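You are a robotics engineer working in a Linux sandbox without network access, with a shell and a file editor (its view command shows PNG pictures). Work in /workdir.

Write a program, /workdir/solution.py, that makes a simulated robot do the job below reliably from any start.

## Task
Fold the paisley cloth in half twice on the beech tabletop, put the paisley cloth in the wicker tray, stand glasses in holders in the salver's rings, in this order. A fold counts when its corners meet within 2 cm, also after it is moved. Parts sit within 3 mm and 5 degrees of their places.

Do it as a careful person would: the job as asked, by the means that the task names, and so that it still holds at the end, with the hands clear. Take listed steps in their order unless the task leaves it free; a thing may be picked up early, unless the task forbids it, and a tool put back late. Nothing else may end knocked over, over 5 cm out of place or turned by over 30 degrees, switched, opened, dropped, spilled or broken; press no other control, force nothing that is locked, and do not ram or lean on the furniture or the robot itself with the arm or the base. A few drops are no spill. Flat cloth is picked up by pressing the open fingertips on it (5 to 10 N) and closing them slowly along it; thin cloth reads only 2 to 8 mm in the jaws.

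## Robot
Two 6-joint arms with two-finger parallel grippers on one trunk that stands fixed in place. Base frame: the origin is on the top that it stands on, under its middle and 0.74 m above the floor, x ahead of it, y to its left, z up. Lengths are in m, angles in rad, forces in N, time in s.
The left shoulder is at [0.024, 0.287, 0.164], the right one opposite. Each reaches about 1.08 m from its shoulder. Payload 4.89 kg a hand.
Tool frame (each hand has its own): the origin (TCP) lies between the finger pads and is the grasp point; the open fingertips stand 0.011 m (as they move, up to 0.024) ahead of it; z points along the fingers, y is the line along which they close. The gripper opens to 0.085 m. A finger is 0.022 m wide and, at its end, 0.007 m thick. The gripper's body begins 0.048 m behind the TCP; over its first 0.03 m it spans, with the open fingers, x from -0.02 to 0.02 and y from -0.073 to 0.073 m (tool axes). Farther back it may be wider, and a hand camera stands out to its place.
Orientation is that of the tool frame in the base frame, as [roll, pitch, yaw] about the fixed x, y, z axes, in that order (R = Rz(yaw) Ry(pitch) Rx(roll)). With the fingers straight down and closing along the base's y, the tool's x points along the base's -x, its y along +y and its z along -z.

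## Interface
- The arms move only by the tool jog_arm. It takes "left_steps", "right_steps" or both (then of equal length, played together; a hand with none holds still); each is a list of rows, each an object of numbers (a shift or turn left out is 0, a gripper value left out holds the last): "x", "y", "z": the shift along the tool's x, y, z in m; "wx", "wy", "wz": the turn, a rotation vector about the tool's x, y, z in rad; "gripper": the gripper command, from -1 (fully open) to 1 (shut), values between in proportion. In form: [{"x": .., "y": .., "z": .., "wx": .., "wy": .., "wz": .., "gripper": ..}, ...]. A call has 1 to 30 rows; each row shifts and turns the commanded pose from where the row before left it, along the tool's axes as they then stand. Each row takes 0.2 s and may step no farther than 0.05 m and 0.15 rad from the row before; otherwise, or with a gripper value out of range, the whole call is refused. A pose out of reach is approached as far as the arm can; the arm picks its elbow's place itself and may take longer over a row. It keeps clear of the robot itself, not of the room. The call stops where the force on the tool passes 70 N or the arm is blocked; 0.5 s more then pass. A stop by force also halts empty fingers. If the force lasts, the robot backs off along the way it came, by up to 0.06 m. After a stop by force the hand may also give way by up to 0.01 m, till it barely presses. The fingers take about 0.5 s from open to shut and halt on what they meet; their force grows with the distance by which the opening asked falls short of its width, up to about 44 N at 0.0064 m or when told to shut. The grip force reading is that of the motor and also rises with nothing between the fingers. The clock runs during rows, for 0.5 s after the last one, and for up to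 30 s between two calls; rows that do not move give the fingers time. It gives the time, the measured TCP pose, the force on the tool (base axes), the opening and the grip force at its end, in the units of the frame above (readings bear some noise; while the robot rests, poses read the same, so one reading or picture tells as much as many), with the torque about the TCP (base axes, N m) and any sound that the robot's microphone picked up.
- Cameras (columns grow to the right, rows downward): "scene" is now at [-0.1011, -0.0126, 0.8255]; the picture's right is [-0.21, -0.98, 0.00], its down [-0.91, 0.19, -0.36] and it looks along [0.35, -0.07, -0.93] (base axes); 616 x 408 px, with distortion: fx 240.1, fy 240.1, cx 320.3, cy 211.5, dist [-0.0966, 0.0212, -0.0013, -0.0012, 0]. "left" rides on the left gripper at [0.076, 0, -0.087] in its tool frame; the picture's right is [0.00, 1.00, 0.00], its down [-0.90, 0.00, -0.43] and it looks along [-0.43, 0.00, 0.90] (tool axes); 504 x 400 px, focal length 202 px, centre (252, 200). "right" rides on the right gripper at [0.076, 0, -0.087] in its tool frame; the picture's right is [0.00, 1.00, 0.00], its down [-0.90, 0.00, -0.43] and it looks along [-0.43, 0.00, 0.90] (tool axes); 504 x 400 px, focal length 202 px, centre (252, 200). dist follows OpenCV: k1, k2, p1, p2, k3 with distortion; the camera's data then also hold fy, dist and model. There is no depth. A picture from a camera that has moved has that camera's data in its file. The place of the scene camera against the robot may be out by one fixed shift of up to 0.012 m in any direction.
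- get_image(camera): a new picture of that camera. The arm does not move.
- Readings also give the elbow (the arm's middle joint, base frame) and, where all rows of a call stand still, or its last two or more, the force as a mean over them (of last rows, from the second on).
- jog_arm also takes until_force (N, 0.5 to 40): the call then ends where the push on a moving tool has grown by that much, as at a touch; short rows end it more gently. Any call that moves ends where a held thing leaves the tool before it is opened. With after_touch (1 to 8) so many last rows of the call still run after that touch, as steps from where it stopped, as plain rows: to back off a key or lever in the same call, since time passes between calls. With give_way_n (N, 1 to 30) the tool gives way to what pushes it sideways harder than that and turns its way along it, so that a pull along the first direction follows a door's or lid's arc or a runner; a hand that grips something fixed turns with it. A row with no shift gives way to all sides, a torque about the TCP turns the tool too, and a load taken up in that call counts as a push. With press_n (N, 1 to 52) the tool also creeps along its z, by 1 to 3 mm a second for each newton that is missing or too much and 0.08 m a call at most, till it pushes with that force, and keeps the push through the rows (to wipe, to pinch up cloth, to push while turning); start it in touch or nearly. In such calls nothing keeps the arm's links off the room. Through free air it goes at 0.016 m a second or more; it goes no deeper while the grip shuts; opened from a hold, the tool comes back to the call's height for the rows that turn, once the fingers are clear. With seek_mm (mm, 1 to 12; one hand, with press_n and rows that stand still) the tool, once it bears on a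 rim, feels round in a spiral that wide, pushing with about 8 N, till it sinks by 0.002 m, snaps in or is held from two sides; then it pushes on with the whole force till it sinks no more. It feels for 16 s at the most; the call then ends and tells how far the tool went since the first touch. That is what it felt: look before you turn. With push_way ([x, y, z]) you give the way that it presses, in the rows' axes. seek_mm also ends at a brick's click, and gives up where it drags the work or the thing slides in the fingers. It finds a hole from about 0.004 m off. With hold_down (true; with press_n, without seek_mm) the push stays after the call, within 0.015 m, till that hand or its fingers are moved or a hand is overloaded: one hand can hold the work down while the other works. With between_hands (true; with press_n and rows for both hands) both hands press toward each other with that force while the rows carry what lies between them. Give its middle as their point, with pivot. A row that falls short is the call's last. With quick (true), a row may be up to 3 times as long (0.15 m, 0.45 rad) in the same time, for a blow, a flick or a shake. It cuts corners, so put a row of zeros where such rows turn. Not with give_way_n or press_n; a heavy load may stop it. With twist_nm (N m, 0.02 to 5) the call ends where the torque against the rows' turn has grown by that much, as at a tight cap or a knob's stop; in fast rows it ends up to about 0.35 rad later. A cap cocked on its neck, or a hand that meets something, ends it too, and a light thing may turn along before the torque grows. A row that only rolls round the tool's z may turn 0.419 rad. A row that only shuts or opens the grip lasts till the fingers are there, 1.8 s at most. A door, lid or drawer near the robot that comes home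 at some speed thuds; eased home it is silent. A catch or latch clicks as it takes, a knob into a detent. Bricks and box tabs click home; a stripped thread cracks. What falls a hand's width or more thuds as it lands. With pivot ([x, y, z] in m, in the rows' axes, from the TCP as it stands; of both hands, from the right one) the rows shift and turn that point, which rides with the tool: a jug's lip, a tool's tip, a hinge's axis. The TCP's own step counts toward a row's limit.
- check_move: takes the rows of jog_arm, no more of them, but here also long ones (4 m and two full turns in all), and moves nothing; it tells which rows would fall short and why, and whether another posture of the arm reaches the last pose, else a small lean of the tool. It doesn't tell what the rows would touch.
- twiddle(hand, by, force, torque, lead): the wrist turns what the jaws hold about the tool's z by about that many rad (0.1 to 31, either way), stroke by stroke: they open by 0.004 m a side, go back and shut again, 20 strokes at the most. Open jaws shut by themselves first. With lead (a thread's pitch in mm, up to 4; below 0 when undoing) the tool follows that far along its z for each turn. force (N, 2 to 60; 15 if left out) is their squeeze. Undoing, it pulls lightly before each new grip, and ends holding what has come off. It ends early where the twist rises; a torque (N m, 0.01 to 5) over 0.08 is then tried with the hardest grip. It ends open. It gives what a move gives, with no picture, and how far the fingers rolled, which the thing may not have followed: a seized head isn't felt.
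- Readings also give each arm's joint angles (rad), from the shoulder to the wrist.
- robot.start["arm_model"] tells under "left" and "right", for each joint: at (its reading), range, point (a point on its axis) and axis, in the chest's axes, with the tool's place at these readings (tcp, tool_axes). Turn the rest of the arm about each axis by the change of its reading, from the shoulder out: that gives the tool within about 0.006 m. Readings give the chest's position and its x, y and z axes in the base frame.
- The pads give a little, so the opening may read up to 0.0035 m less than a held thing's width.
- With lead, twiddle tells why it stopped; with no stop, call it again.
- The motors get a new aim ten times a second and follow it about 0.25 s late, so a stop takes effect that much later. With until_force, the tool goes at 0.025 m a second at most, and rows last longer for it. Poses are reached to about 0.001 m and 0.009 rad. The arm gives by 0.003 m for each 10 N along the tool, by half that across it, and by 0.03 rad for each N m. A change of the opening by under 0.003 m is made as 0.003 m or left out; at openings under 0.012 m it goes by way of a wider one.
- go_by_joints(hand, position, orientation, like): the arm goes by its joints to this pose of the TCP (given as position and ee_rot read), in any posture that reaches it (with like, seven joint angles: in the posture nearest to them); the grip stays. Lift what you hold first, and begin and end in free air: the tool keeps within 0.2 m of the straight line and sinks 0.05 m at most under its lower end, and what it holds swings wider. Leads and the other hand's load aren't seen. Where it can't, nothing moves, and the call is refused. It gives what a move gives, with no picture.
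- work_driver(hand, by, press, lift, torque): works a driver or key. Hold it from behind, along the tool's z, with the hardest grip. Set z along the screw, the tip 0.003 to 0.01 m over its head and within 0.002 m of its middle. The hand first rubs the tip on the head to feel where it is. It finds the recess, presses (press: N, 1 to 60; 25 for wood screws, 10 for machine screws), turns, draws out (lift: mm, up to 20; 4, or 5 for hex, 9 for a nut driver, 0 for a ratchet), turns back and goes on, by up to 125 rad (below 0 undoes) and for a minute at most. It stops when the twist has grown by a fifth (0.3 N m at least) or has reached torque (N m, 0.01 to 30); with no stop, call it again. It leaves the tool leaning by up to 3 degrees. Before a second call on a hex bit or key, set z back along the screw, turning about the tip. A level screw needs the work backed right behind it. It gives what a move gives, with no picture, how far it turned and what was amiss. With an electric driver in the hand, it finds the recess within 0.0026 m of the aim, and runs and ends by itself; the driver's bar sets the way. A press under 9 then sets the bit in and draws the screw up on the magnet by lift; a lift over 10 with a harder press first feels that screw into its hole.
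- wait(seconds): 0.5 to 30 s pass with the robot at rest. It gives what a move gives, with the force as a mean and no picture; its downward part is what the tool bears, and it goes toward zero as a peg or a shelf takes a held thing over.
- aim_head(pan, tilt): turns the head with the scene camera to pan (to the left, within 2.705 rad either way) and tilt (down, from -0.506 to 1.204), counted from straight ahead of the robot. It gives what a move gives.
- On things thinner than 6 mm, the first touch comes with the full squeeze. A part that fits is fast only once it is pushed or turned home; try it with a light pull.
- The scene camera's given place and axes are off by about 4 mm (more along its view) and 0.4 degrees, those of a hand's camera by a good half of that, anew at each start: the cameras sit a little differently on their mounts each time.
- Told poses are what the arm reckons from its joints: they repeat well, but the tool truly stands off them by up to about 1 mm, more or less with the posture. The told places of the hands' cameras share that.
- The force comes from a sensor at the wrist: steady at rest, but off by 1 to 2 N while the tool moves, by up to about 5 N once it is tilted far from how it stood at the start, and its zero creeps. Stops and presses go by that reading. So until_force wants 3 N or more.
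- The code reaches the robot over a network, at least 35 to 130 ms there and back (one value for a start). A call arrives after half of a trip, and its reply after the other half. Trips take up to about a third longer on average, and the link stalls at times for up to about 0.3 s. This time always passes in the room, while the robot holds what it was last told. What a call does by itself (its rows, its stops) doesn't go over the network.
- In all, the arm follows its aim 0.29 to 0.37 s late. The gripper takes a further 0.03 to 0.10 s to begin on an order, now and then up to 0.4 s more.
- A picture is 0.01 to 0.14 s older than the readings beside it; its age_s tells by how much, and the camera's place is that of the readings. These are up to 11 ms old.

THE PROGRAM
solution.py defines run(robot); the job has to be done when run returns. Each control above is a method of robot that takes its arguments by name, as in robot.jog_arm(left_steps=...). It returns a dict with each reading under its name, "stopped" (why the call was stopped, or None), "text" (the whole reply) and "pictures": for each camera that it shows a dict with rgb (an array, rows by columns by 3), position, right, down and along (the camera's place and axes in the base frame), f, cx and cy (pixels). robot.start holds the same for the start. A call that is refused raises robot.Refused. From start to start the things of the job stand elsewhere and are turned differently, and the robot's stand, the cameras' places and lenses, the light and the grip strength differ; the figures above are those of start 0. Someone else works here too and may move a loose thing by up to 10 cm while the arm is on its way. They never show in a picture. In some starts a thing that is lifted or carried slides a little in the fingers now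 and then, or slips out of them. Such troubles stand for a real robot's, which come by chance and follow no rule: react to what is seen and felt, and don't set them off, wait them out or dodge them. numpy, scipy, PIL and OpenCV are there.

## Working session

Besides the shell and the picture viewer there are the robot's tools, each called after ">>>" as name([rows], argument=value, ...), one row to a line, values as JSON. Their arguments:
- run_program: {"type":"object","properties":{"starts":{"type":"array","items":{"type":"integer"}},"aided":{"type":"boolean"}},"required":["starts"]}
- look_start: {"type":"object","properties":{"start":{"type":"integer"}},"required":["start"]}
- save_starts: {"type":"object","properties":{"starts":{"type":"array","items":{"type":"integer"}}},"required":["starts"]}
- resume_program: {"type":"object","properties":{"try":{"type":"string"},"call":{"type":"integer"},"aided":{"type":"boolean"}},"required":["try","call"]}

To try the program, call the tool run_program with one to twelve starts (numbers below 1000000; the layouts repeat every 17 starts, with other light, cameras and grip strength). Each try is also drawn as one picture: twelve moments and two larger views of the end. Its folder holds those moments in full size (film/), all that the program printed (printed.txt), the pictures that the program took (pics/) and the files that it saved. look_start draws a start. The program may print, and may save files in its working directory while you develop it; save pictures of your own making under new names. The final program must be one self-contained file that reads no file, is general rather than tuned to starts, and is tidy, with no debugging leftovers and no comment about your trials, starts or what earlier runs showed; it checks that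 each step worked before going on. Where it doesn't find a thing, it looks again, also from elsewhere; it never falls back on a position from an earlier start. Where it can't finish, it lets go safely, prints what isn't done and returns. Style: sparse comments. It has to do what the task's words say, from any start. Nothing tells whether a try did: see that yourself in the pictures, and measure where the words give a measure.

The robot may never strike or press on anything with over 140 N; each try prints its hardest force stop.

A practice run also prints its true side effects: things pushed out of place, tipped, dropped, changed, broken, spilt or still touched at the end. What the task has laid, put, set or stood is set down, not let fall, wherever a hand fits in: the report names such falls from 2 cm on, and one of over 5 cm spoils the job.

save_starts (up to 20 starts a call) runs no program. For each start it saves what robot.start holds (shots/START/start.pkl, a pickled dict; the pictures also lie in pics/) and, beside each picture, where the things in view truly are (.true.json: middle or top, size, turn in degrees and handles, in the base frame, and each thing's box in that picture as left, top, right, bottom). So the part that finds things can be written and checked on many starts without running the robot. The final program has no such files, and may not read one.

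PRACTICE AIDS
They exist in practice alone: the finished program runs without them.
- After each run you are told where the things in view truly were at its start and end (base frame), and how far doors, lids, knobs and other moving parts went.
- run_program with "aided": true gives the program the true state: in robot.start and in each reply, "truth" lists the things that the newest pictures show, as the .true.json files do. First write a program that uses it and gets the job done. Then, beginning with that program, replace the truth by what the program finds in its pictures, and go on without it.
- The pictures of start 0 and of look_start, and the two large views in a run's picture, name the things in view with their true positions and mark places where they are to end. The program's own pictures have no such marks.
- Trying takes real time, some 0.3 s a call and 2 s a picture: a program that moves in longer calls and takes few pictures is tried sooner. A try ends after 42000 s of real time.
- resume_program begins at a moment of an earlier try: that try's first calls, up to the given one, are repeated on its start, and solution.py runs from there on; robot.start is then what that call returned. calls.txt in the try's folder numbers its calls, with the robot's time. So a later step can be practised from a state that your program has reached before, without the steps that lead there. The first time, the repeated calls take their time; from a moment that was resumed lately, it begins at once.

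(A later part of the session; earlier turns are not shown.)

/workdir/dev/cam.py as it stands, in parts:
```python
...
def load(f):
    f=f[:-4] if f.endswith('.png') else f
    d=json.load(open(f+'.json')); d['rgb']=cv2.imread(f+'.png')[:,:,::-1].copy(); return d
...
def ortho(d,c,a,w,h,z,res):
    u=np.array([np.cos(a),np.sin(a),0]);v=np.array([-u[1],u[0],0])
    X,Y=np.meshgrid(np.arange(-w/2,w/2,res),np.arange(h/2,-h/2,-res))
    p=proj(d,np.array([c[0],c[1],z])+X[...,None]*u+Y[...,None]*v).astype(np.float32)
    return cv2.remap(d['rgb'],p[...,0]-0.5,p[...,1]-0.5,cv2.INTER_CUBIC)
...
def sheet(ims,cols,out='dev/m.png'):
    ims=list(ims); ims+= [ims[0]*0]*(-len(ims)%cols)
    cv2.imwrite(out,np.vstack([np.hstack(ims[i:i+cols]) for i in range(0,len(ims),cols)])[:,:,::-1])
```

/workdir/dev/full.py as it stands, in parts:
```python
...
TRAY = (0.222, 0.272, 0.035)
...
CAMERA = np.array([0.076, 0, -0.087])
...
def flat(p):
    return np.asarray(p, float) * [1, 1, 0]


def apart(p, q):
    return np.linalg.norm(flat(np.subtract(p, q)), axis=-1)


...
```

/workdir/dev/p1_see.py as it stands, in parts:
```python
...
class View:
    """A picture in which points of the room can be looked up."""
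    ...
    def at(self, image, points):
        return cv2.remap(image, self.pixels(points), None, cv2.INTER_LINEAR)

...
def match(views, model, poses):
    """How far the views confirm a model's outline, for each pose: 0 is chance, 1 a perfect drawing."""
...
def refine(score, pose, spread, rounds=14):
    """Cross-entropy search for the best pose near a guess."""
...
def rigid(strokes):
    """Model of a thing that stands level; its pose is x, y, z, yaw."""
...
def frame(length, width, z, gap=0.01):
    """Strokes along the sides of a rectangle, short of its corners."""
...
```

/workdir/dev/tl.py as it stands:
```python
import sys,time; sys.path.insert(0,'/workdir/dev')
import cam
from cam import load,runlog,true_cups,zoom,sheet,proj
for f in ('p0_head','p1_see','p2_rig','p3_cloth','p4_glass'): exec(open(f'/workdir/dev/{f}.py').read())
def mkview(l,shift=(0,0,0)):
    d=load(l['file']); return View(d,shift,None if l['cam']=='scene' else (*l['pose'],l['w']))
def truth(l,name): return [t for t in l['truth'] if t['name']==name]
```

>>> run_program(starts=[0,2,8,12,3,4,5,13], aided=true)

```text
start 0: the program ran to its end; ended at 522 s after 318 calls; force stops 0; side effects: none; picture: runs/014_start0/film.png
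truly, at the start (base frame, m): paisley cloth middle [0.388, 0.091, 0.001], its own corners [[0.428, -0.165, 0.001], [0.637, 0.052, 0.001], [0.351, 0.336, 0.001], [0.142, 0.119, 0.001]], 100% lying open; beech tabletop top [0.177, 0.106, 0.0], turned -45.0 degrees; bread tray top [0.656, 0.267, 0.005], turned 47.0 degrees; tea salver middle [0.263, -0.265, 0.006], turned 44.0 degrees; silver glass holder middle [0.097, -0.203, 0.029], turned 45.0 degrees; ruby glass middle [0.032, -0.138, 0.047], turned 45.0 degrees; silver glass holder middle [0.15, -0.15, 0.029], turned 45.0 degrees; ruby glass middle [0.085, -0.085, 0.047], turned 45.0 degrees; silver glass holder middle [0.246, -0.069, 0.027], turned -135.0 degrees; ruby glass middle [0.138, -0.032, 0.047], turned 45.0 degrees; wicker tray middle [0.656, 0.267, 0.018], turned 47.0 degrees
truly, at the end (base frame, m): paisley cloth middle [0.388, 0.091, 0.001], its own corners [[0.428, -0.165, 0.001], [0.637, 0.052, 0.001], [0.351, 0.336, 0.001], [0.142, 0.119, 0.001]], 100% lying open; beech tabletop top [0.177, 0.106, 0.0], turned -45.0 degrees; bread tray top [0.656, 0.267, 0.005], turned 47.0 degrees; tea salver middle [0.186, -0.227, 0.006], turned 9.0 degrees; silver glass holder middle [0.121, -0.249, 0.025], turned 40.0 degrees; ruby glass middle [0.112, -0.24, 0.051], turned 41.0 degrees; silver glass holder middle [0.188, -0.239, 0.025], turned 14.0 degrees; ruby glass middle [0.185, -0.227, 0.051], turned 35.0 degrees; silver glass holder middle [0.259, -0.202, 0.025], turned -172.0 degrees; ruby glass middle [0.261, -0.215, 0.051], turned 34.0 degrees
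truly, parts that move: green gift box front wall turns from 90 (shut) to 0 (open) degrees: 0 at the start, 0 to 0 on the way, 0 at the end; green gift box right front ear turns from 90 (shut) to 0 (open) degrees: -0 at the start, -0 to -0 on the way, -0 at the end
Trying again: the fingers did not close on a cup.
calls 318 checks 132 t 522.3

start 2: the program ran to its end; ended at 140 s after 98 calls; force stops 0; side effects: none; picture: runs/014_start2/film.png
truly, at the start (base frame, m): paisley cloth middle [0.317, 0.037, 0.001], its own corners [[0.354, -0.219, 0.001], [0.565, -0.005, 0.001], [0.282, 0.282, 0.001], [0.07, 0.067, 0.001]], 100% lying open; beech tabletop top [0.141, 0.071, 0.0], turned -45.0 degrees; bread tray top [0.607, 0.226, 0.005], turned 53.0 degrees; tea salver middle [0.212, -0.3, 0.006], turned 44.0 degrees; silver glass holder middle [0.062, -0.239, 0.029], turned 45.0 degrees; ruby glass middle [-0.003, -0.173, 0.047], turned 45.0 degrees; silver glass holder middle [0.115, -0.186, 0.029], turned 45.0 degrees; ruby glass middle [0.05, -0.12, 0.047], turned 45.0 degrees; silver glass holder middle [0.168, -0.133, 0.029], turned 45.0 degrees; ruby glass middle [0.103, -0.067, 0.047], turned 45.0 degrees; wicker tray middle [0.607, 0.226, 0.018], turned 53.0 degrees
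truly, at the end (base frame, m): paisley cloth middle [0.317, 0.037, 0.001], its own corners [[0.354, -0.219, 0.001], [0.565, -0.005, 0.001], [0.282, 0.282, 0.001], [0.07, 0.067, 0.001]], 100% lying open; beech tabletop top [0.141, 0.071, 0.0], turned -45.0 degrees; bread tray top [0.607, 0.226, 0.005], turned 53.0 degrees; tea salver middle [0.212, -0.3, 0.006], turned 44.0 degrees; silver glass holder middle [0.062, -0.239, 0.029], turned 45.0 degrees; ruby glass middle [-0.003, -0.173, 0.047], turned 45.0 degrees; silver glass holder middle [0.115, -0.186, 0.029], turned 45.0 degrees; ruby glass middle [0.05, -0.12, 0.047], turned 45.0 degrees; silver glass holder middle [0.168, -0.133, 0.029], turned 45.0 degrees; ruby glass middle [0.103, -0.067, 0.047], turned 45.0 degrees; wicker tray middle [0.607, 0.226, 0.018], turned 53.0 degrees
Stopped: the tray was not found. Not done: folding the cloth and laying it in the tray; standing the glasses in the rings.
calls 98 checks 41 t 139.5

start 8: the program ran to its end; ended at 132 s after 98 calls; force stops 0; side effects: none; picture: runs/014_start8/film.png
truly, at the start (base frame, m): paisley cloth middle [0.347, 0.067, 0.001], its own corners [[0.367, -0.191, 0.001], [0.593, 0.01, 0.001], [0.328, 0.314, 0.001], [0.103, 0.113, 0.001]], 100% lying open; beech tabletop top [0.141, 0.071, 0.0], turned -45.0 degrees; bread tray top [0.58, 0.274, 0.005], turned 48.0 degrees; tea salver middle [0.236, -0.276, 0.006], turned 44.0 degrees; silver glass holder middle [0.062, -0.239, 0.029], turned 45.0 degrees; ruby glass middle [-0.004, -0.173, 0.047], turned 45.0 degrees; silver glass holder middle [0.115, -0.186, 0.029], turned 45.0 degrees; ruby glass middle [0.049, -0.12, 0.047], turned 45.0 degrees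; silver glass holder middle [0.2, -0.086, 0.025], turned -161.0 degrees; ruby glass middle [0.16, 0.025, 0.021], turned -45.0 degrees; wicker tray middle [0.58, 0.274, 0.018], turned 48.0 degrees
truly, at the end (base frame, m): paisley cloth middle [0.347, 0.067, 0.001], its own corners [[0.367, -0.191, 0.001], [0.593, 0.01, 0.001], [0.328, 0.314, 0.001], [0.103, 0.113, 0.001]], 100% lying open; beech tabletop top [0.141, 0.071, 0.0], turned -45.0 degrees; bread tray top [0.58, 0.274, 0.005], turned 48.0 degrees; tea salver middle [0.236, -0.276, 0.006], turned 44.0 degrees; silver glass holder middle [0.062, -0.239, 0.029], turned 45.0 degrees; ruby glass middle [-0.004, -0.173, 0.047], turned 45.0 degrees; silver glass holder middle [0.115, -0.186, 0.029], turned 45.0 degrees; ruby glass middle [0.049, -0.12, 0.047], turned 45.0 degrees; silver glass holder middle [0.2, -0.086, 0.025], turned -161.0 degrees; ruby glass middle [0.16, 0.025, 0.021], turned -45.0 degrees; wicker tray middle [0.58, 0.274, 0.018], turned 48.0 degrees
Stopped: the tray was not found. Not done: folding the cloth and laying it in the tray; standing the glasses in the rings.
calls 98 checks 41 t 132.3

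start 12: the program ran to its end; ended at 647 s after 344 calls; force stops 0; side effects: none; picture: runs/014_start12/film.png
truly, at the start (base frame, m): paisley cloth middle [0.422, 0.132, 0.001], its own corners [[0.466, -0.123, 0.001], [0.672, 0.097, 0.001], [0.381, 0.376, 0.001], [0.175, 0.156, 0.001]], 100% lying open; beech tabletop top [0.212, 0.141, 0.0], turned -45.0 degrees; bread tray top [0.679, 0.31, 0.005], turned 46.0 degrees; tea salver middle [0.302, -0.196, 0.006], turned 40.0 degrees; silver glass holder middle [0.133, -0.168, 0.029], turned 45.0 degrees; ruby glass middle [0.067, -0.103, 0.047], turned 45.0 degrees; silver glass holder middle [0.186, -0.115, 0.029], turned 45.0 degrees; ruby glass middle [0.12, -0.049, 0.047], turned 45.0 degrees; silver glass holder middle [0.239, -0.062, 0.029], turned 45.0 degrees; ruby glass middle [0.233, 0.091, 0.022], turned -54.0 degrees; wicker tray middle [0.679, 0.31, 0.018], turned 46.0 degrees
truly, at the end (base frame, m): paisley cloth middle [0.422, 0.132, 0.001], its own corners [[0.466, -0.123, 0.001], [0.672, 0.097, 0.001], [0.381, 0.376, 0.001], [0.175, 0.156, 0.001]], 100% lying open; beech tabletop top [0.212, 0.141, 0.0], turned -45.0 degrees; bread tray top [0.679, 0.31, 0.005], turned 46.0 degrees; tea salver middle [0.302, -0.196, 0.006], turned 40.0 degrees; silver glass holder middle [0.253, -0.253, 0.025], turned 45.0 degrees; ruby glass middle [0.245, -0.245, 0.051], turned 45.0 degrees; silver glass holder middle [0.31, -0.205, 0.025], turned 39.0 degrees; ruby glass middle [0.302, -0.195, 0.051], turned 45.0 degrees; silver glass holder middle [0.368, -0.156, 0.025], turned 41.0 degrees; ruby glass middle [0.36, -0.147, 0.051], turned -142.0 degrees
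Trying again: the glass is no longer where it was.
Trying again: the glass is no longer where it was.
calls 344 checks 124 t 647.1

start 3: the program ran to its end; ended at 141 s after 88 calls; force stops 0; side effects: none; picture: runs/014_start3/film.png
truly, at the start (base frame, m): paisley cloth middle [0.398, 0.133, 0.001], its own corners [[0.413, -0.125, 0.001], [0.642, 0.071, 0.001], [0.383, 0.38, 0.001], [0.154, 0.183, 0.001]], 100% lying open; beech tabletop top [0.212, 0.141, 0.0], turned -45.0 degrees; bread tray top [0.66, 0.312, 0.005], turned 33.0 degrees; tea salver middle [0.282, -0.232, 0.006], turned 46.0 degrees; silver glass holder middle [0.138, -0.156, 0.029], turned 42.0 degrees; ruby glass middle [0.076, -0.087, 0.047], turned 42.0 degrees; silver glass holder middle [0.194, -0.106, 0.029], turned 42.0 degrees; ruby glass middle [0.132, -0.037, 0.047], turned 42.0 degrees; silver glass holder middle [0.25, -0.056, 0.029], turned 42.0 degrees; ruby glass middle [0.188, 0.013, 0.047], turned 42.0 degrees; wicker tray middle [0.66, 0.312, 0.018], turned 33.0 degrees
truly, at the end (base frame, m): paisley cloth middle [0.398, 0.133, 0.001], its own corners [[0.413, -0.125, 0.001], [0.642, 0.071, 0.001], [0.383, 0.38, 0.001], [0.154, 0.183, 0.001]], 100% lying open; beech tabletop top [0.212, 0.141, 0.0], turned -45.0 degrees; bread tray top [0.66, 0.312, 0.005], turned 33.0 degrees; tea salver middle [0.282, -0.232, 0.006], turned 46.0 degrees; silver glass holder middle [0.138, -0.156, 0.029], turned 42.0 degrees; ruby glass middle [0.076, -0.087, 0.047], turned 42.0 degrees; silver glass holder middle [0.194, -0.106, 0.029], turned 42.0 degrees; ruby glass middle [0.132, -0.037, 0.047], turned 42.0 degrees; silver glass holder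 middle [0.25, -0.056, 0.029], turned 42.0 degrees; ruby glass middle [0.188, 0.013, 0.047], turned 42.0 degrees; wicker tray middle [0.66, 0.312, 0.018], turned 33.0 degrees
Stopped: the tray was not found. Not done: folding the cloth and laying it in the tray; standing the glasses in the rings.
calls 88 checks 27 t 141.1

start 4: the program ran to its end; ended at 138 s after 89 calls; force stops 0; side effects: none; picture: runs/014_start4/film.png
truly, at the start (base frame, m): paisley cloth middle [0.328, 0.078, 0.001], its own corners [[0.35, -0.18, 0.001], [0.574, 0.022, 0.001], [0.308, 0.324, 0.001], [0.084, 0.122, 0.001]], 100% lying open; beech tabletop top [0.141, 0.071, 0.0], turned -45.0 degrees; bread tray top [0.594, 0.212, 0.005], turned 43.0 degrees; tea salver middle [0.217, -0.307, 0.006], turned 43.0 degrees; silver glass holder middle [0.062, -0.239, 0.029], turned 45.0 degrees; ruby glass middle [-0.003, -0.173, 0.047], turned 45.0 degrees; silver glass holder middle [0.115, -0.186, 0.029], turned 45.0 degrees; ruby glass middle [0.05, -0.12, 0.047], turned 45.0 degrees; silver glass holder middle [0.168, -0.133, 0.029], turned 45.0 degrees; ruby glass middle [0.103, -0.067, 0.047], turned 45.0 degrees; wicker tray middle [0.594, 0.212, 0.018], turned 43.0 degrees
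truly, at the end (base frame, m): paisley cloth middle [0.328, 0.078, 0.001], its own corners [[0.35, -0.18, 0.001], [0.574, 0.022, 0.001], [0.308, 0.324, 0.001], [0.084, 0.122, 0.001]], 100% lying open; beech tabletop top [0.141, 0.071, 0.0], turned -45.0 degrees; bread tray top [0.594, 0.212, 0.005], turned 43.0 degrees; tea salver middle [0.217, -0.307, 0.006], turned 43.0 degrees; silver glass holder middle [0.062, -0.239, 0.029], turned 45.0 degrees; ruby glass middle [-0.003, -0.173, 0.047], turned 45.0 degrees; silver glass holder middle [0.115, -0.186, 0.029], turned 45.0 degrees; ruby glass middle [0.05, -0.12, 0.047], turned 45.0 degrees; silver glass holder middle [0.168, -0.133, 0.029], turned 45.0 degrees; ruby glass middle [0.103, -0.067, 0.047], turned 45.0 degrees; wicker tray middle [0.594, 0.212, 0.018], turned 43.0 degrees
Stopped: the tray was not found. Not done: folding the cloth and laying it in the tray; standing the glasses in the rings.
calls 89 checks 28 t 138.3

start 5: the program ran to its end; ended at 174 s after 107 calls; force stops 0; side effects: none; picture: runs/014_start5/film.png
truly, at the start (base frame, m): paisley cloth middle [0.353, 0.098, 0.001], its own corners [[0.414, -0.153, 0.001], [0.604, 0.081, 0.001], [0.295, 0.339, 0.001], [0.105, 0.105, 0.001]], 100% lying open; beech tabletop top [0.177, 0.106, 0.0], turned -45.0 degrees; bread tray top [0.633, 0.243, 0.005], turned 44.0 degrees; tea salver middle [0.255, -0.26, 0.006], turned 42.0 degrees; silver glass holder middle [0.097, -0.203, 0.029], turned 45.0 degrees; ruby glass middle [0.032, -0.138, 0.047], turned 45.0 degrees; silver glass holder middle [0.15, -0.15, 0.029], turned 45.0 degrees; ruby glass middle [0.085, -0.085, 0.047], turned 45.0 degrees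; silver glass holder middle [0.203, -0.097, 0.029], turned 45.0 degrees; ruby glass middle [0.138, -0.032, 0.047], turned 45.0 degrees; wicker tray middle [0.633, 0.243, 0.018], turned 44.0 degrees
truly, at the end (base frame, m): paisley cloth middle [0.469, 0.073, 0.002], its own corners [[0.669, -0.011, -0.004], [0.649, -0.024, -0.023], [0.383, 0.257, 0.001], [0.38, 0.256, 0.014]], 51% lying open; beech tabletop top [0.177, 0.106, 0.0], turned -45.0 degrees; bread tray top [0.633, 0.243, 0.005], turned 44.0 degrees; tea salver middle [0.255, -0.26, 0.006], turned 42.0 degrees; silver glass holder middle [0.097, -0.203, 0.029], turned 45.0 degrees; ruby glass middle [0.032, -0.138, 0.047], turned 45.0 degrees; silver glass holder middle [0.15, -0.15, 0.029], turned 45.0 degrees; ruby glass middle [0.085, -0.085, 0.047], turned 45.0 degrees; silver glass holder middle [0.203, -0.097, 0.029], turned 45.0 degrees; ruby glass middle [0.138, -0.032, 0.047], turned 45.0 degrees; wicker tray middle [0.633, 0.243, 0.018], turned 44.0 degrees; tea glass board middle [0.12, -0.12, 0.004], turned 45.0 degrees
Stopped: a move was stopped: stopped in row 2 (right hand): the held thing left the tool; the commanded pose is now the measured one. Not done: folding the cloth and laying it in the tray; standing the glasses in the rings.
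calls 107 checks 37 t 174.1

start 13: the program ran to its end; ended at 147 s after 88 calls; force stops 0; side effects: none; picture: runs/014_start13/film.png
truly, at the start (base frame, m): paisley cloth middle [0.398, 0.139, 0.001], its own corners [[0.461, -0.112, 0.001], [0.65, 0.123, 0.001], [0.338, 0.379, 0.001], [0.15, 0.144, 0.001]], 100% lying open; beech tabletop top [0.212, 0.141, 0.0], turned -45.0 degrees; bread tray top [0.668, 0.293, 0.005], turned 46.0 degrees; tea salver middle [0.28, -0.238, 0.006], turned 46.0 degrees; silver glass holder middle [0.144, -0.15, 0.029], turned 44.0 degrees; ruby glass middle [0.08, -0.083, 0.047], turned 44.0 degrees; silver glass holder middle [0.198, -0.097, 0.029], turned 44.0 degrees; ruby glass middle [0.134, -0.031, 0.047], turned 44.0 degrees; silver glass holder middle [0.252, -0.045, 0.029], turned 44.0 degrees; ruby glass middle [0.188, 0.021, 0.047], turned 44.0 degrees; wicker tray middle [0.668, 0.293, 0.018], turned 46.0 degrees
truly, at the end (base frame, m): paisley cloth middle [0.398, 0.139, 0.001], its own corners [[0.461, -0.112, 0.001], [0.65, 0.123, 0.001], [0.338, 0.379, 0.001], [0.15, 0.144, 0.001]], 100% lying open; beech tabletop top [0.212, 0.141, 0.0], turned -45.0 degrees; tea salver middle [0.28, -0.238, 0.006], turned 46.0 degrees; silver glass holder middle [0.144, -0.15, 0.029], turned 44.0 degrees; ruby glass middle [0.08, -0.083, 0.047], turned 44.0 degrees; silver glass holder middle [0.198, -0.097, 0.029], turned 44.0 degrees; ruby glass middle [0.134, -0.031, 0.047], turned 44.0 degrees; silver glass holder middle [0.252, -0.045, 0.029], turned 44.0 degrees; ruby glass middle [0.188, 0.021, 0.047], turned 44.0 degrees; tea glass board middle [0.169, -0.067, 0.004], turned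 44.0 degrees
Stopped: the tray was not found. Not done: folding the cloth and laying it in the tray; standing the glasses in the rings.
calls 88 checks 27 t 146.8
```

```bash
cd /workdir
cat > dev/lg.py <<'E'
import pickle,glob,numpy as np,sys
np.set_printoptions(suppress=True,precision=3,linewidth=200)
U=np.array([1,1,0])/2**.5;V=np.array([-1,1,0])/2**.5;Z=np.array([0,0,1.])
def uv(p): p=np.asarray(p,float)[...,:3]; return np.round(1000*np.stack([p@U,p@V,p@Z],-1)).astype(int)
def fm(p): p=uv(p); return ','.join(map(str,p)) if p.ndim==1 else ' | '.join(','.join(map(str,q)) for q in p)
def things(l,name):
    t=l.get('truth') or []
    if isinstance(t,dict): t=t['things']
    return [x for x in t if x['name']==name]
def log(d):
    L=pickle.load(open(d+'/log.pkl','rb')); fs=iter(sorted((f for f in glob.glob(d+'/pics/*.png') if '/000_' not in f),key=lambda f:int(f.split('/')[-1].split('_')[0])))
    for l in L:
        if l['k']=='get_image': l['file']=next(fs,None)
    return L
def where(l): return '<'.join(s.split(':')[0] for s in l['stack'] if s.split(':')[0] not in('g','play','follow','move','look','call','do_job','fold_and_stow','_fs','<listcomp>','<dictcomp>'))
E
cat > dev/a1.py <<'E'
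from lg import *
for s in (0,2,3,4,5,8,12,13):
    L=log(f'runs/014_start{s}'); o=[]
    for l in L:
        if l['k']=='ret' and l['name']=='best_level' and 'locate' in l['stack'][0]: o.append(f"{fm(l['out'][0])[:-2]}:{l['out'][1]:.2f}")
        if l['k']=='ret' and l['name']=='camera_shift': o.append(f"cal{np.round(1000*l['out'][0],1)}{l['out'][1]:.2f}")
    print(s,' '.join(o))
L=log('runs/014_start0'); last={}
for l in L:
    for nm in ('tea salver',):
        for t in things(l,nm):
            k=(fm(t['centre']),t['yaw'])
            if last.get(nm)!=k: print(l['n'],l['time'],nm,k,where(l),fm(l['left_position']),l.get('file'))
            last[nm]=k
    if l['k']=='trouble': print(l)
    if 'n' in l and 'take' in where(l) and l['k']=='jog_arm': print('  ',l['n'],l['time'],fm(l['left_position']),l['left_grip_width'],l['stopped'])
L=log('runs/014_start5')
for l in L:
    if 'n' in l and l['k']!='check_move' and ('fold' in where(l)): print(l['n'],l['time'],where(l)[:40],[fm(t['own_corners']) for t in things(l,'paisley cloth')],l['left_grip_width'],l['right_grip_width'],fm(l['right_position']),(l.get('file') or '')[-13:])
    elif l['k']=='ret' and l['name'] in('top_corner','find_table','pinch_near_corners','clamp_place'): print('   ',l['name'],fm(l['out']) if l['name']=='top_corner' else l['out'])
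E
python3 dev/a1.py
```

```text
0 341,-210:0.61 cal[-1.5  0.1 -2. ]0.99 183,214:0.07 658,-275:0.41 -2,-374:0.55 -29,-293:0.34 -30,-293:0.26
2 252,-196:0.59 cal[-0.1 -0.1 -3.1]0.99 -20,-285:0.24 596,-267:0.36 585,-269:0.33 596,-267:0.37 -289,-131:0.18 596,-267:0.36 595,-267:0.34
3 375,-187:0.54 cal[ 0.9  2.6 -2.3]0.89 70,-292:0.20 -200,-118:0.25 691,-254:0.36 691,-252:0.30 69,-293:0.20 -195,-144:0.22 691,-254:0.35 682,-252:0.31
4 290,-176:0.60 cal[-0.1  2.5 -2.4]0.91 -19,-291:0.27 574,-277:0.34 575,-278:0.32 209,-604:0.18 575,-277:0.32 201,-605:0.25 574,-277:0.30 575,-275:0.33
5 320,-179:0.59 cal[ 0.5 -0.9 -1.6]0.99 2,-279:0.19 627,-277:0.43 -2,-365:0.50 cal[ 1.  -1.2 -0.1]0.99
8 293,-196:0.60 cal[ 2.7  1.9 -1.6]0.93 -7,-188:0.20 608,-223:0.31 608,-220:0.38 608,-223:0.31 607,-222:0.38 608,-224:0.31 608,-221:0.36
12 396,-205:0.59 cal[-1.6  0.1  0. ]0.99 701,-261:0.45 76,-353:0.59 75,-352:0.34 76,-352:0.29
13 381,-184:0.60 cal[ 1.4  1.  -0.9]0.98 -191,-126:0.25 118,-279:0.18 688,-265:0.37 686,-265:0.34 -188,-142:0.27 81,-183:0.19 688,-265:0.34 122,-280:0.21
1 6.9 tea salver ('-1,-373,6', 44.0) travel<park 561,548,303 None
   119 147.4 -76,-202,92 0.0645 None
   120 150.2 -75,-202,43 0.0645 None
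   121 152.7 -75,-202,43 0.0451 None
   148 197.8 -1,-202,93 0.0645 None
   149 200.6 0,-202,43 0.0645 None
   150 202.6 0,-202,43 0.0 None
{'k': 'trouble', 'name': 'transfer', 'text': 'the fingers did not close on a cup'}
   167 233.2 -81,-187,92 0.064 None
   168 236.0 -82,-187,41 0.064 None
   169 237.8 -82,-187,41 0.0464 None
   191 280.1 127,-237,91 0.0645 None
   192 283.0 126,-236,40 0.0645 None
   193 284.8 126,-237,40 0.0468 None
   215 319.4 -74,-122,130 0.0645 None
   216 322.2 -74,-122,79 0.0645 None
   217 324.1 -74,-122,80 0.0456 None
   236 361.9 -79,-375,136 0.0645 None
   237 364.8 -78,-376,87 0.0645 None
   238 367.1 -78,-376,87 0.0464 None
239 369.4 tea salver ('-29,-292,6', 9.0) transfer<persist -78,-223,89 None
   262 402.6 19,-88,130 0.0645 None
   263 405.4 18,-89,80 0.0645 None
   264 407.9 18,-89,80 0.0443 None
   291 455.9 93,-103,132 0.064 None
   292 458.7 92,-103,81 0.064 None
   293 461.1 92,-102,81 0.0443 None
    find_table {'u': array([ 0.691,  0.723, -0.   ]), 'v': array([-0.723,  0.691, -0.   ]), 'edge': np.float64(-0.4556440823103882), 'views': None}
86 139.4 travel<pinch_near_corners<first_fold ['185,-401,1 | 484,-370,1 | 448,31,1 | 148,0,1'] 0.0464 0.0459 190,-351,150 
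87 140.5 travel<pinch_near_corners<first_fold ['185,-401,1 | 484,-370,1 | 448,31,1 | 148,0,1'] 0.0464 0.0459 182,-350,150 Traceback (most recent call last):
  File "/workdir/dev/a1.py", line 19, in <module>
    if 'n' in l and l['k']!='check_move' and ('fold' in where(l)): print(l['n'],l['time'],where(l)[:40],[fm(t['own_corners']) for t in things(l,'paisley cloth')],l['left_grip_width'],l['right_grip_width'],fm(l['right_position']),(l.get('file') or '')[-13:])
                                                                                ~^^^^^^^^
KeyError: 'time'
```

```bash
cd /workdir && cat > dev/a2.py <<'E'
from lg import *
L=log(sys.argv[1]); a,b=int(sys.argv[2]),int(sys.argv[3]); st={}; n=0; hand=sys.argv[4] if len(sys.argv)>4 else 'right'; names=sys.argv[5:] or ['paisley cloth']
for l in L:
    n=l.get('n',n); st.update(l)
    if not a<=n<=b or l['k']=='check_move': continue
    if 'n' in l:
        T=[fm(t['own_corners']) if 'own_corners' in t else fm(t['centre'])+f"/{t['yaw']:.0f}/{t['tilt']}" for nm in names for t in things(l,nm)]
        print(n,st['time'],'<'.join(where(l).split('<')[:2]),' ; '.join(T) if T!=st.get('T') else '','w',round(1000*st['left_grip_width'],1),round(1000*st['right_grip_width'],1),fm(st[hand+'_position']),(l.get('file') or '').split('/')[-1],(l.get('stopped') or '')[:50]); st['T']=T
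    elif l['k']=='trouble': print('   TROUBLE',l['name'],l['text'])
    elif l['name']=='top_corner': print('   top',fm(l['out']))
    elif l['name'] in('look_again','fit_held'): print('  ',l['name'],fm(l['out']['top']),l['out']['axis'],round(l['out']['score'],2))
    elif l['name']=='survey': print('   survey',fm(l['out'][0]),[c['kind'][0]+fm(c['top'])+'/%.2f/%.0f'%(c['score'],np.degrees(np.arccos(c['axis'][2]))) for c in l['out'][1]])
    elif l['name'] in('clamp_place',): print('  ',l['name'],l['out'])
E
python3 dev/a2.py runs/014_start5 86 110; python3 dev/a2.py runs/014_start0 144 170 left "silver glass holder";  python3 dev/a2.py runs/014_start0 222 246 left "ruby glass" | cut -c1-220
```

```text
86 139.4 travel<pinch_near_corners 185,-401,1 | 484,-370,1 | 448,31,1 | 148,0,1 w 46.4 45.9 190,-351,150  
87 140.5 travel<pinch_near_corners  w 46.4 45.9 182,-350,150  
88 140.5 pinch_near_corners<first_fold  w 46.4 45.9 182,-350,150 107_left.png 
89 140.5 pinch_near_corners<first_fold  w 46.4 45.9 182,-350,150 108_right.png 
90 142.2 press<pinch_near_corners  w 46.4 45.9 197,-376,26  
91 143.7 grip<press 185,-402,1 | 484,-370,1 | 448,31,1 | 148,0,1 w 47.3 46.7 197,-377,23  
92 152.0 grip<pinch_near_corners 199,-399,1 | 464,-372,1 | 427,30,1 | 166,-4,1 w 2.7 2.4 197,-377,26  
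93 154.9 carry<first_fold 344,-390,94 | 462,-372,1 | 429,30,1 | 313,14,97 w 2.4 2.4 349,-367,118  
94 154.9 first_fold  w 2.4 2.4 349,-367,118 114_left.png 
95 154.9 first_fold  w 2.4 2.4 349,-367,118 115_right.png 
96 157.0 carry<first_fold 421,-378,14 | 460,-370,1 | 431,31,1 | 391,32,12 w 2.4 2.4 429,-355,36  
97 161.1 first_fold 481,-359,4 | 460,-366,1 | 432,32,1 | 430,34,14 w 70.5 70.5 432,-298,132  
98 161.1 first_fold  w 70.5 70.5 432,-298,132 119_left.png 
   top 433,35,0
99 161.1 first_fold  w 70.5 70.5 432,-298,132 120_right.png 
   top 479,-354,0
   clamp_place 0.4525480553174957
101 163.6 travel<drag  w 70.5 70.5 395,-279,123  
102 164.9 press<drag  w 70.5 70.5 395,-278,24  
103 166.4 grip<press 481,-359,6 | 460,-366,1 | 432,32,1 | 430,34,14 w 71.3 72.4 396,-278,18  
104 169.3 drag<second_fold 465,-479,0 | 442,-476,-22 | 453,-89,1 | 450,-88,14 w 71.3 71.6 387,-395,19  
105 170.5 drag<second_fold 465,-481,-4 | 442,-476,-23 | 453,-89,1 | 450,-88,14 w 70.7 70.5 386,-395,86  stopped in row 2 (right hand): the held thing left
   TROUBLE second_fold a move was stopped: stopped in row 2 (right hand): the held thing left the tool; the commanded pose is now the measured one
106 172.2 let_go  w 84.8 70.5 386,-395,86  
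107 174.1 let_go  w 84.8 85.3 386,-395,151  
144 191.4 look_down<check_seat -76,-385,25/45/0 ; 0,-212,29/45/0 ; 125,-223,27/-135/18 w 85.3 85.3 -40,-333,133 166_left.png 
146 195.1 look_down<look_again  w 85.3 85.3 -41,-161,153  
147 195.1 look_down<look_again  w 85.3 85.3 -41,-161,153 169_left.png 
   look_again -1,-201,48 [0. 0. 1.] 0.69
148 197.8 travel<take -76,-385,25/45/0 ; -58,-204,29/42/0 ; 125,-223,27/-135/18 w 64.5 85.3 -1,-202,93  
149 200.6 take<transfer -76,-385,25/45/0 ; -81,-200,29/43/0 ; 125,-223,27/-135/18 w 64.5 85.3 0,-202,43  
150 202.6 grip<take  w 0.0 85.3 0,-202,43  
   TROUBLE transfer the fingers did not close on a cup
151 204.8 let_go<persist  w 16.0 85.3 0,-202,150  
153 209.9 look_down<two_views  w 85.3 85.3 -2,-278,212  
154 209.9 look_down<two_views  w 85.3 85.3 -2,-278,212 177_left.png 
156 213.9 look_down<two_views  w 85.3 85.3 -31,-248,244  
157 213.9 look_down<two_views  w 85.3 85.3 -31,-248,244 181_left.png 
   survey -1,-373,0 ['g0,-121,85/1.29/0', 'g-76,-121,84/1.23/0', 'g74,-122,86/1.23/1', 'h-80,-189,50/0.93/0', 'h-76,-372,45/0.91/0', 'h129,-236,45/0.87/16']
162 226.3 look_down<check_seat  w 85.3 85.3 -33,-419,133  
163 226.3 look_down<check_seat  w 85.3 85.3 -33,-419,133 188_left.png 
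165 230.5 look_down<look_again  w 85.3 85.3 -117,-232,152  
166 230.5 look_down<look_again  w 85.3 85.3 -117,-232,152 191_left.png 
   look_again -82,-188,46 [0. 0. 1.] 0.69
167 233.2 travel<take  w 64.0 85.3 -81,-187,92  
168 236.0 take<transfer  w 64.0 85.3 -82,-187,41  
169 237.8 grip<take -76,-385,25/45/0 ; -82,-199,29/43/0 ; 125,-223,27/-135/18 w 46.4 85.3 -82,-187,41  
170 241.4 transfer<persist -76,-385,25/45/0 ; 1,-385,48/48/0 ; 125,-223,27/-135/18 w 46.4 85.3 0,-372,60  
222 335.2 transfer<persist -76,-373,51/45/0 ; 0,-120,47/45/0 ; 75,-120,47/45/0 w 62.4 85.3 -77,-375,154  
224 340.3 look_down<two_views  w 85.3 85.3 -2,-280,213  
225 340.3 look_down<two_views  w 85.3 85.3 -2,-280,213 257_left.png 
227 344.3 look_down<two_views  w 85.3 85.3 -32,-249,243  
228 344.3 look_down<two_views  w 85.3 85.3 -32,-249,243 260_left.png 
   survey -1,-373,0 ['g0,-121,86/1.34/0', 'g74,-121,86/1.26/0', 'h-3,-372,45/0.90/0', 'h74,-374,43/0.88/0', 'g-80,-376,84/0.86/7']
233 358.1 look_down<look_again  w 85.3 85.3 -48,-333,156  
234 359.5 look_down<look_again  w 85.3 85.3 -48,-335,153  
235 359.5 look_down<look_again  w 85.3 85.3 -48,-335,153 268_left.png 
   look_again -77,-374,90 [-0.015  0.12   0.993] 0.88
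236 361.9 travel<take  w 64.5 85.3 -79,-375,136  
237 364.8 take<transfer  w 64.5 85.3 -78,-376,87  
238 367.1 grip<take  w 46.4 85.3 -78,-376,87  
239 369.4 transfer<persist -83,-233,55/41/20 ; 18,-86,47/34/0 ; 92,-100,47/34/0 w 46.4 85.3 -78,-223,89  
240 369.4 lower_into<transfer  w 46.4 85.3 -78,-223,89 273_left.png 
   fit_held -77,-224,93 [-0.047  0.34   0.939] 0.75
241 371.4 sink<lower_into -83,-231,55/41/22 ; 18,-86,47/34/0 ; 92,-100,47/34/0 w 46.4 85.3 -78,-219,87  
242 372.4 sink<lower_into -84,-231,55/41/22 ; 18,-86,47/34/0 ; 92,-100,47/34/0 w 46.0 85.3 -78,-219,87  stopped in row 2 (left hand): the force on the too
243 374.9 transfer<persist -91,-249,51/41/0 ; 18,-86,47/34/0 ; 92,-100,47/34/0 w 61.5 85.3 -78,-219,157  
245 380.7 look_down<two_views  w 85.3 85.3 -6,-282,213  
246 380.7 look_down<two_views  w 85.3 85.3 -6,-282,213 280_left.png 
```

```bash
cd /workdir
cat > dev/a3.py <<'E'
from lg import *
from tl import View,cam,load,sheet,cv2
ims=[]
L=log('runs/014_start5')
for l in L:
    if l['k']=='get_image' and 'find_table' in where(l):
        d=load(l['file']); v=View(d,l['shift']['right']); d=dict(d,position=v.origin)
        im=cam.ortho(d,0.32*U-0.42*V,np.pi/4,0.4032,0.32,0.0,0.0008)[:400,:504].copy(); im[225,::6]=(0,255,0); ims.append(im)
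ims+=[load(l['file'])['rgb'] for l in L if l['k']=='get_image' and where(l).startswith('first_fold')]
for s in (4,8):
    l=[l for l in log(f'runs/014_start{s}') if l['k']=='get_image' and 'locate' in where(l) and 'left' in l['file']][4]; ims.append(load(l['file'])['rgb'])
sheet(ims,4)
E
cd dev && sed -i 's#^import pickle,glob,numpy#import os;os.chdir("/workdir")\nimport pickle,glob,numpy#' lg.py && cd .. && python3 dev/a3.py
```

```text
(no output)
```

View /workdir/dev/m.png

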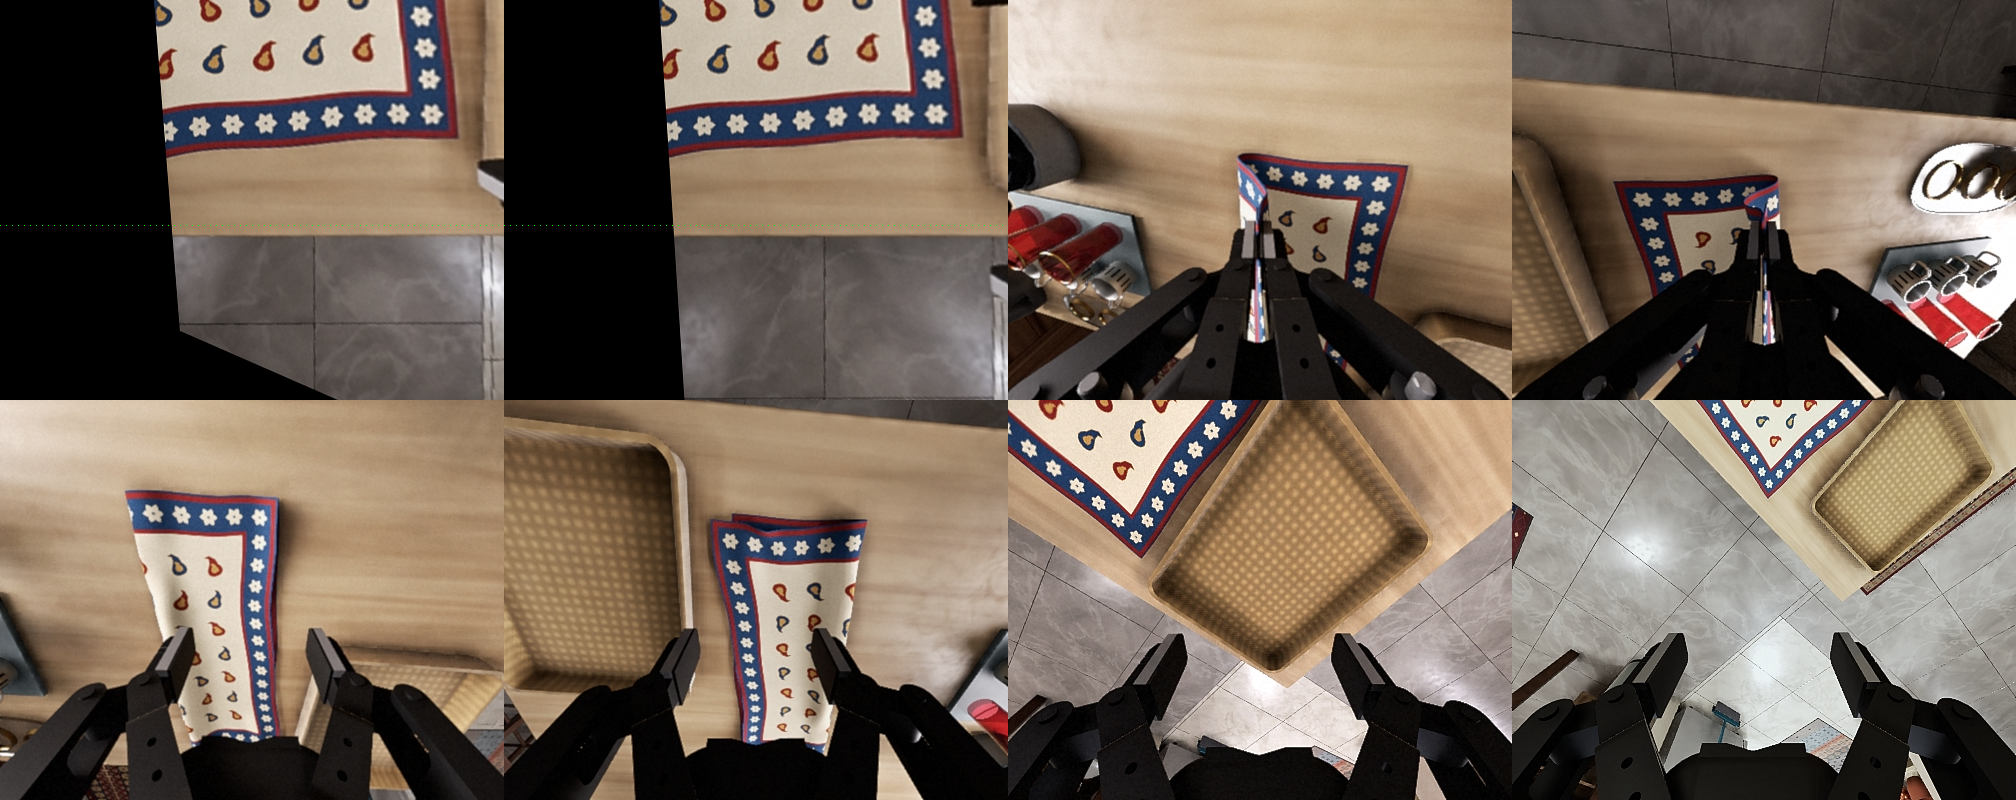

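```bash
cd /workdir
cat > dev/t14.py <<'E'
from tl import *
import lg
D=[]
for s in (0,2,3,4,5,8,12,13):
    L=lg.log(f'runs/014_start{s}'); T=[t for l in L for t in lg.things(l,'wicker tray')][0]; T=np.r_[flat(T['centre']),np.radians(T['yaw'])]
    st={}; vs=[]; k=0
    for l in L:
        st.update(l)
        if l['k']=='get_image' and 'left' in l['file']:
            vs.append(View(load(l['file']),l['shift']['left'],(np.array(st['left_position']),Rotation.from_euler('xyz',st['left_ee_rot']).as_matrix(),st['left_grip_width'])))
        if l['k']=='ret' and l['name']=='best_level' and 'locate' in l['stack'][0]:
            p=l['out'][0]; near=apart(p[:3],T[:3])<0.05; k+=near
            if not near or k<=2: D.append((s,near,T if near else p,vs[-2:]))
def weave(v):
    g=cv2.GaussianBlur(np.log(v.rgb+25).mean(2),None,0.8); h=g-cv2.GaussianBlur(g,None,2.5)
    return np.sqrt(cv2.GaussianBlur(h*h,None,3))
inner=frame(*TRAY,0.018); outer=frame(0.231,0.281,0.033,0.022)
def polar(vs,P):
    tot=sight=0
    for v in vs:
        a=rigid(frame(0.226,0.276,0.035,0.02))(P,0).mean(2); b=rigid(frame(0.216,0.266,0.035,0.015)[:a.shape[1]] if 0 else frame(0.226,0.276,0.035,0.02)*[0.214/0.226,0.264/0.276,1])(P,0).mean(2)
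        sh=v.at(v.clear,a)*v.at(v.clear,b); tot=tot+(sh*np.tanh((v.at(v.grey,a)-v.at(v.grey,b))/0.12)).mean(1); sight=sight+sh.mean(1)
    return tot/np.maximum(sight,.75)
for name,f in (('in',lambda vs,P:match(vs,rigid(inner),P)),('both',lambda vs,P:match(vs,rigid(np.r_[inner,outer]),P)),('pol',polar),('in+pol',lambda vs,P:0.5*polar(vs,P)+0.5*match(vs,rigid(np.r_[inner,outer]),P))):
    t=[];n=[]
    for s,near,T,vs in D:
        p,sc=refine(lambda P:f(vs,P),T,[.004,.004,0,.03],8)
        (t if near else n).append(f'{100*sc:.0f}'+(f'({1000*apart(p[:3],T[:3]):.0f})' if near else ''))
    print(name,' '.join(t),'\n   false',' '.join(n))
o=[]
for s,near,T,vs in D:
    pts=rigid(frame(0.1,0.14,0.005))(T[None],0).mean(2); o.append(('*' if near else '')+'%.0f'%(1000*np.percentile(np.concatenate([v.at(weave(v),pts)[v.at(v.clear,pts)>.9] for v in vs]+[[0]]),25)))
print(*o)
E
python3 dev/t14.py
```

```text
in 41(5) 36(8) 33(5) 36(9) 28(6) 34(8) 32(9) 43(7) 31(8) 38(5) 45(2) 37(8) 34(6) 
   false 48 7 -8 -6 -7 45 24 18 33 20 25 20 22 34 27 18 25 43 19 7 36 20 38 -13 -15 -9 39 24 18 27 19 21
both 35(0) 32(4) 34(3) 37(9) 36(7) 30(8) 28(9) 42(4) 29(6) 33(4) 40(1) 30(2) 32(6) 
   false 51 8 -9 -7 -7 50 21 18 31 15 23 19 22 39 24 15 21 48 13 6 38 21 41 -15 -14 -17 42 24 17 25 17 19
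pol 87(6) 85(6) 91(8) 94(13) 93(14) 92(7) 92(7) 79(6) 93(5) 95(8) 97(3) 83(3) 83(3) 
   false 48 8 15 19 14 51 49 2 18 37 8 45 1 30 28 21 40 49 34 22 35 39 43 16 19 17 39 -1 26 -2 50 35
in+pol 57(4) 54(3) 59(4) 57(13) 56(12) 61(7) 59(8) 52(3) 60(4) 63(4) 68(2) 54(2) 52(2) 
   false 12 2 5 4 0 7 29 -4 5 19 7 24 2 6 22 10 17 5 14 4 8 21 6 -0 2 -1 7 1 9 4 22 13
39 6 *42 12 15 14 31 13 *38 *36 4 26 14 4 *33 *31 15 4 41 15 *44 *43 13 10 29 21 *36 13 36 6 *34 *32 32 *37 16 14 15 33 7 15 *40 *38 7 33 14
```

```bash
cd /workdir && cat > dev/t15.py <<'E'
from tl import *
import lg,pickle
SH=pickle.load(open('dev/sh012.pkl','rb')); ims=[]
for s in (0,2,3,4,8,12,13):
    L=lg.log(f'runs/014_start{s}'); st={}; vs=[]; o=[]
    for l in L:
        if l['k']=='jog_arm': P=np.array(l['left_position'])
        st.update(l)
        if l['k']=='get_image' and 'left' in l['file']:
            d=load(l['file']); R=Rotation.from_euler('xyz',st['left_ee_rot']).as_matrix()
            if 'calibrate' in lg.where(l): o.append((round(1000*np.linalg.norm(d['position']-(P+R@CAMERA)),1),round(d['position'][2],3),d.get('age_s'))); vs.append(View(d))
            if s in(3,4) and 'locate' in lg.where(l) and len(vs)==3 and len(ims)%4 and apart(P,[.65,.27,0])<.15:
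                t=[t for l in L for t in lg.things(l,'wicker tray')][0]; d['position']=View(d,l['shift']['left']).origin
                im=cam.ortho(d,t['centre'],np.radians(t['yaw']),0.36,0.36,0.035,0.0009)[:400,:400].copy(); cv2.rectangle(im,(200-123,200-151),(200+123,200+151),(0,255,0)); ims.append(im)
        if l['k']=='ret' and l['name']=='camera_shift' and len(vs)==3:
            print(s,np.round(1000*l['out'][0],1),round(l['out'][1],2),np.round(1000*SH[s],1) if s in SH else '',o)
            if s in(3,4):
                c=[t for l in L for t in lg.things(l,'paisley cloth')][0]['centre']
                ims.append(np.dstack([cam.ortho(dict(v.picture,position=v.origin+l['out'][0]@v.axes),c,0,.3,.3,.001,.00075)[:400,:400,1] for v in vs]))
sheet(ims,4)
E
python3 dev/t15.py
```

```text
0 [-1.5  0.1 -2. ] 0.99 [-1.3  0.9 -2.9] [(np.float64(1.7), 0.26, 0.117), (np.float64(1.6), 0.26, 0.116), (np.float64(1.3), 0.26, 0.11)]
2 [-0.1 -0.1 -3.1] 0.99 [-0.4  0.2 -2.9] [(np.float64(1.1), 0.261, 0.037), (np.float64(1.1), 0.26, 0.033), (np.float64(1.8), 0.261, 0.024)]
3 [ 0.9  2.6 -2.3] 0.89  [(np.float64(1.6), 0.26, 0.021), (np.float64(1.3), 0.26, 0.017), (np.float64(1.5), 0.261, 0.037)]
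4 [-0.1  2.5 -2.4] 0.91 [0.7 0.7 2.8] [(np.float64(2.0), 0.26, 0.02), (np.float64(1.7), 0.262, 0.022), (np.float64(2.0), 0.261, 0.047)]
8 [ 2.7  1.9 -1.6] 0.93 [2.7 0.7 2. ] [(np.float64(1.7), 0.26, 0.118), (np.float64(1.3), 0.262, 0.088), (np.float64(1.5), 0.261, 0.116)]
12 [-1.6  0.1  0. ] 0.99 [-1.5  0.3  0.5] [(np.float64(1.9), 0.261, 0.034), (np.float64(1.8), 0.26, 0.047), (np.float64(2.0), 0.261, 0.051)]
13 [ 1.4  1.  -0.9] 0.98 [ 0.8  1.  -0.2] [(np.float64(1.2), 0.261, 0.108), (np.float64(1.1), 0.26, 0.109), (np.float64(1.8), 0.26, 0.114)]
```

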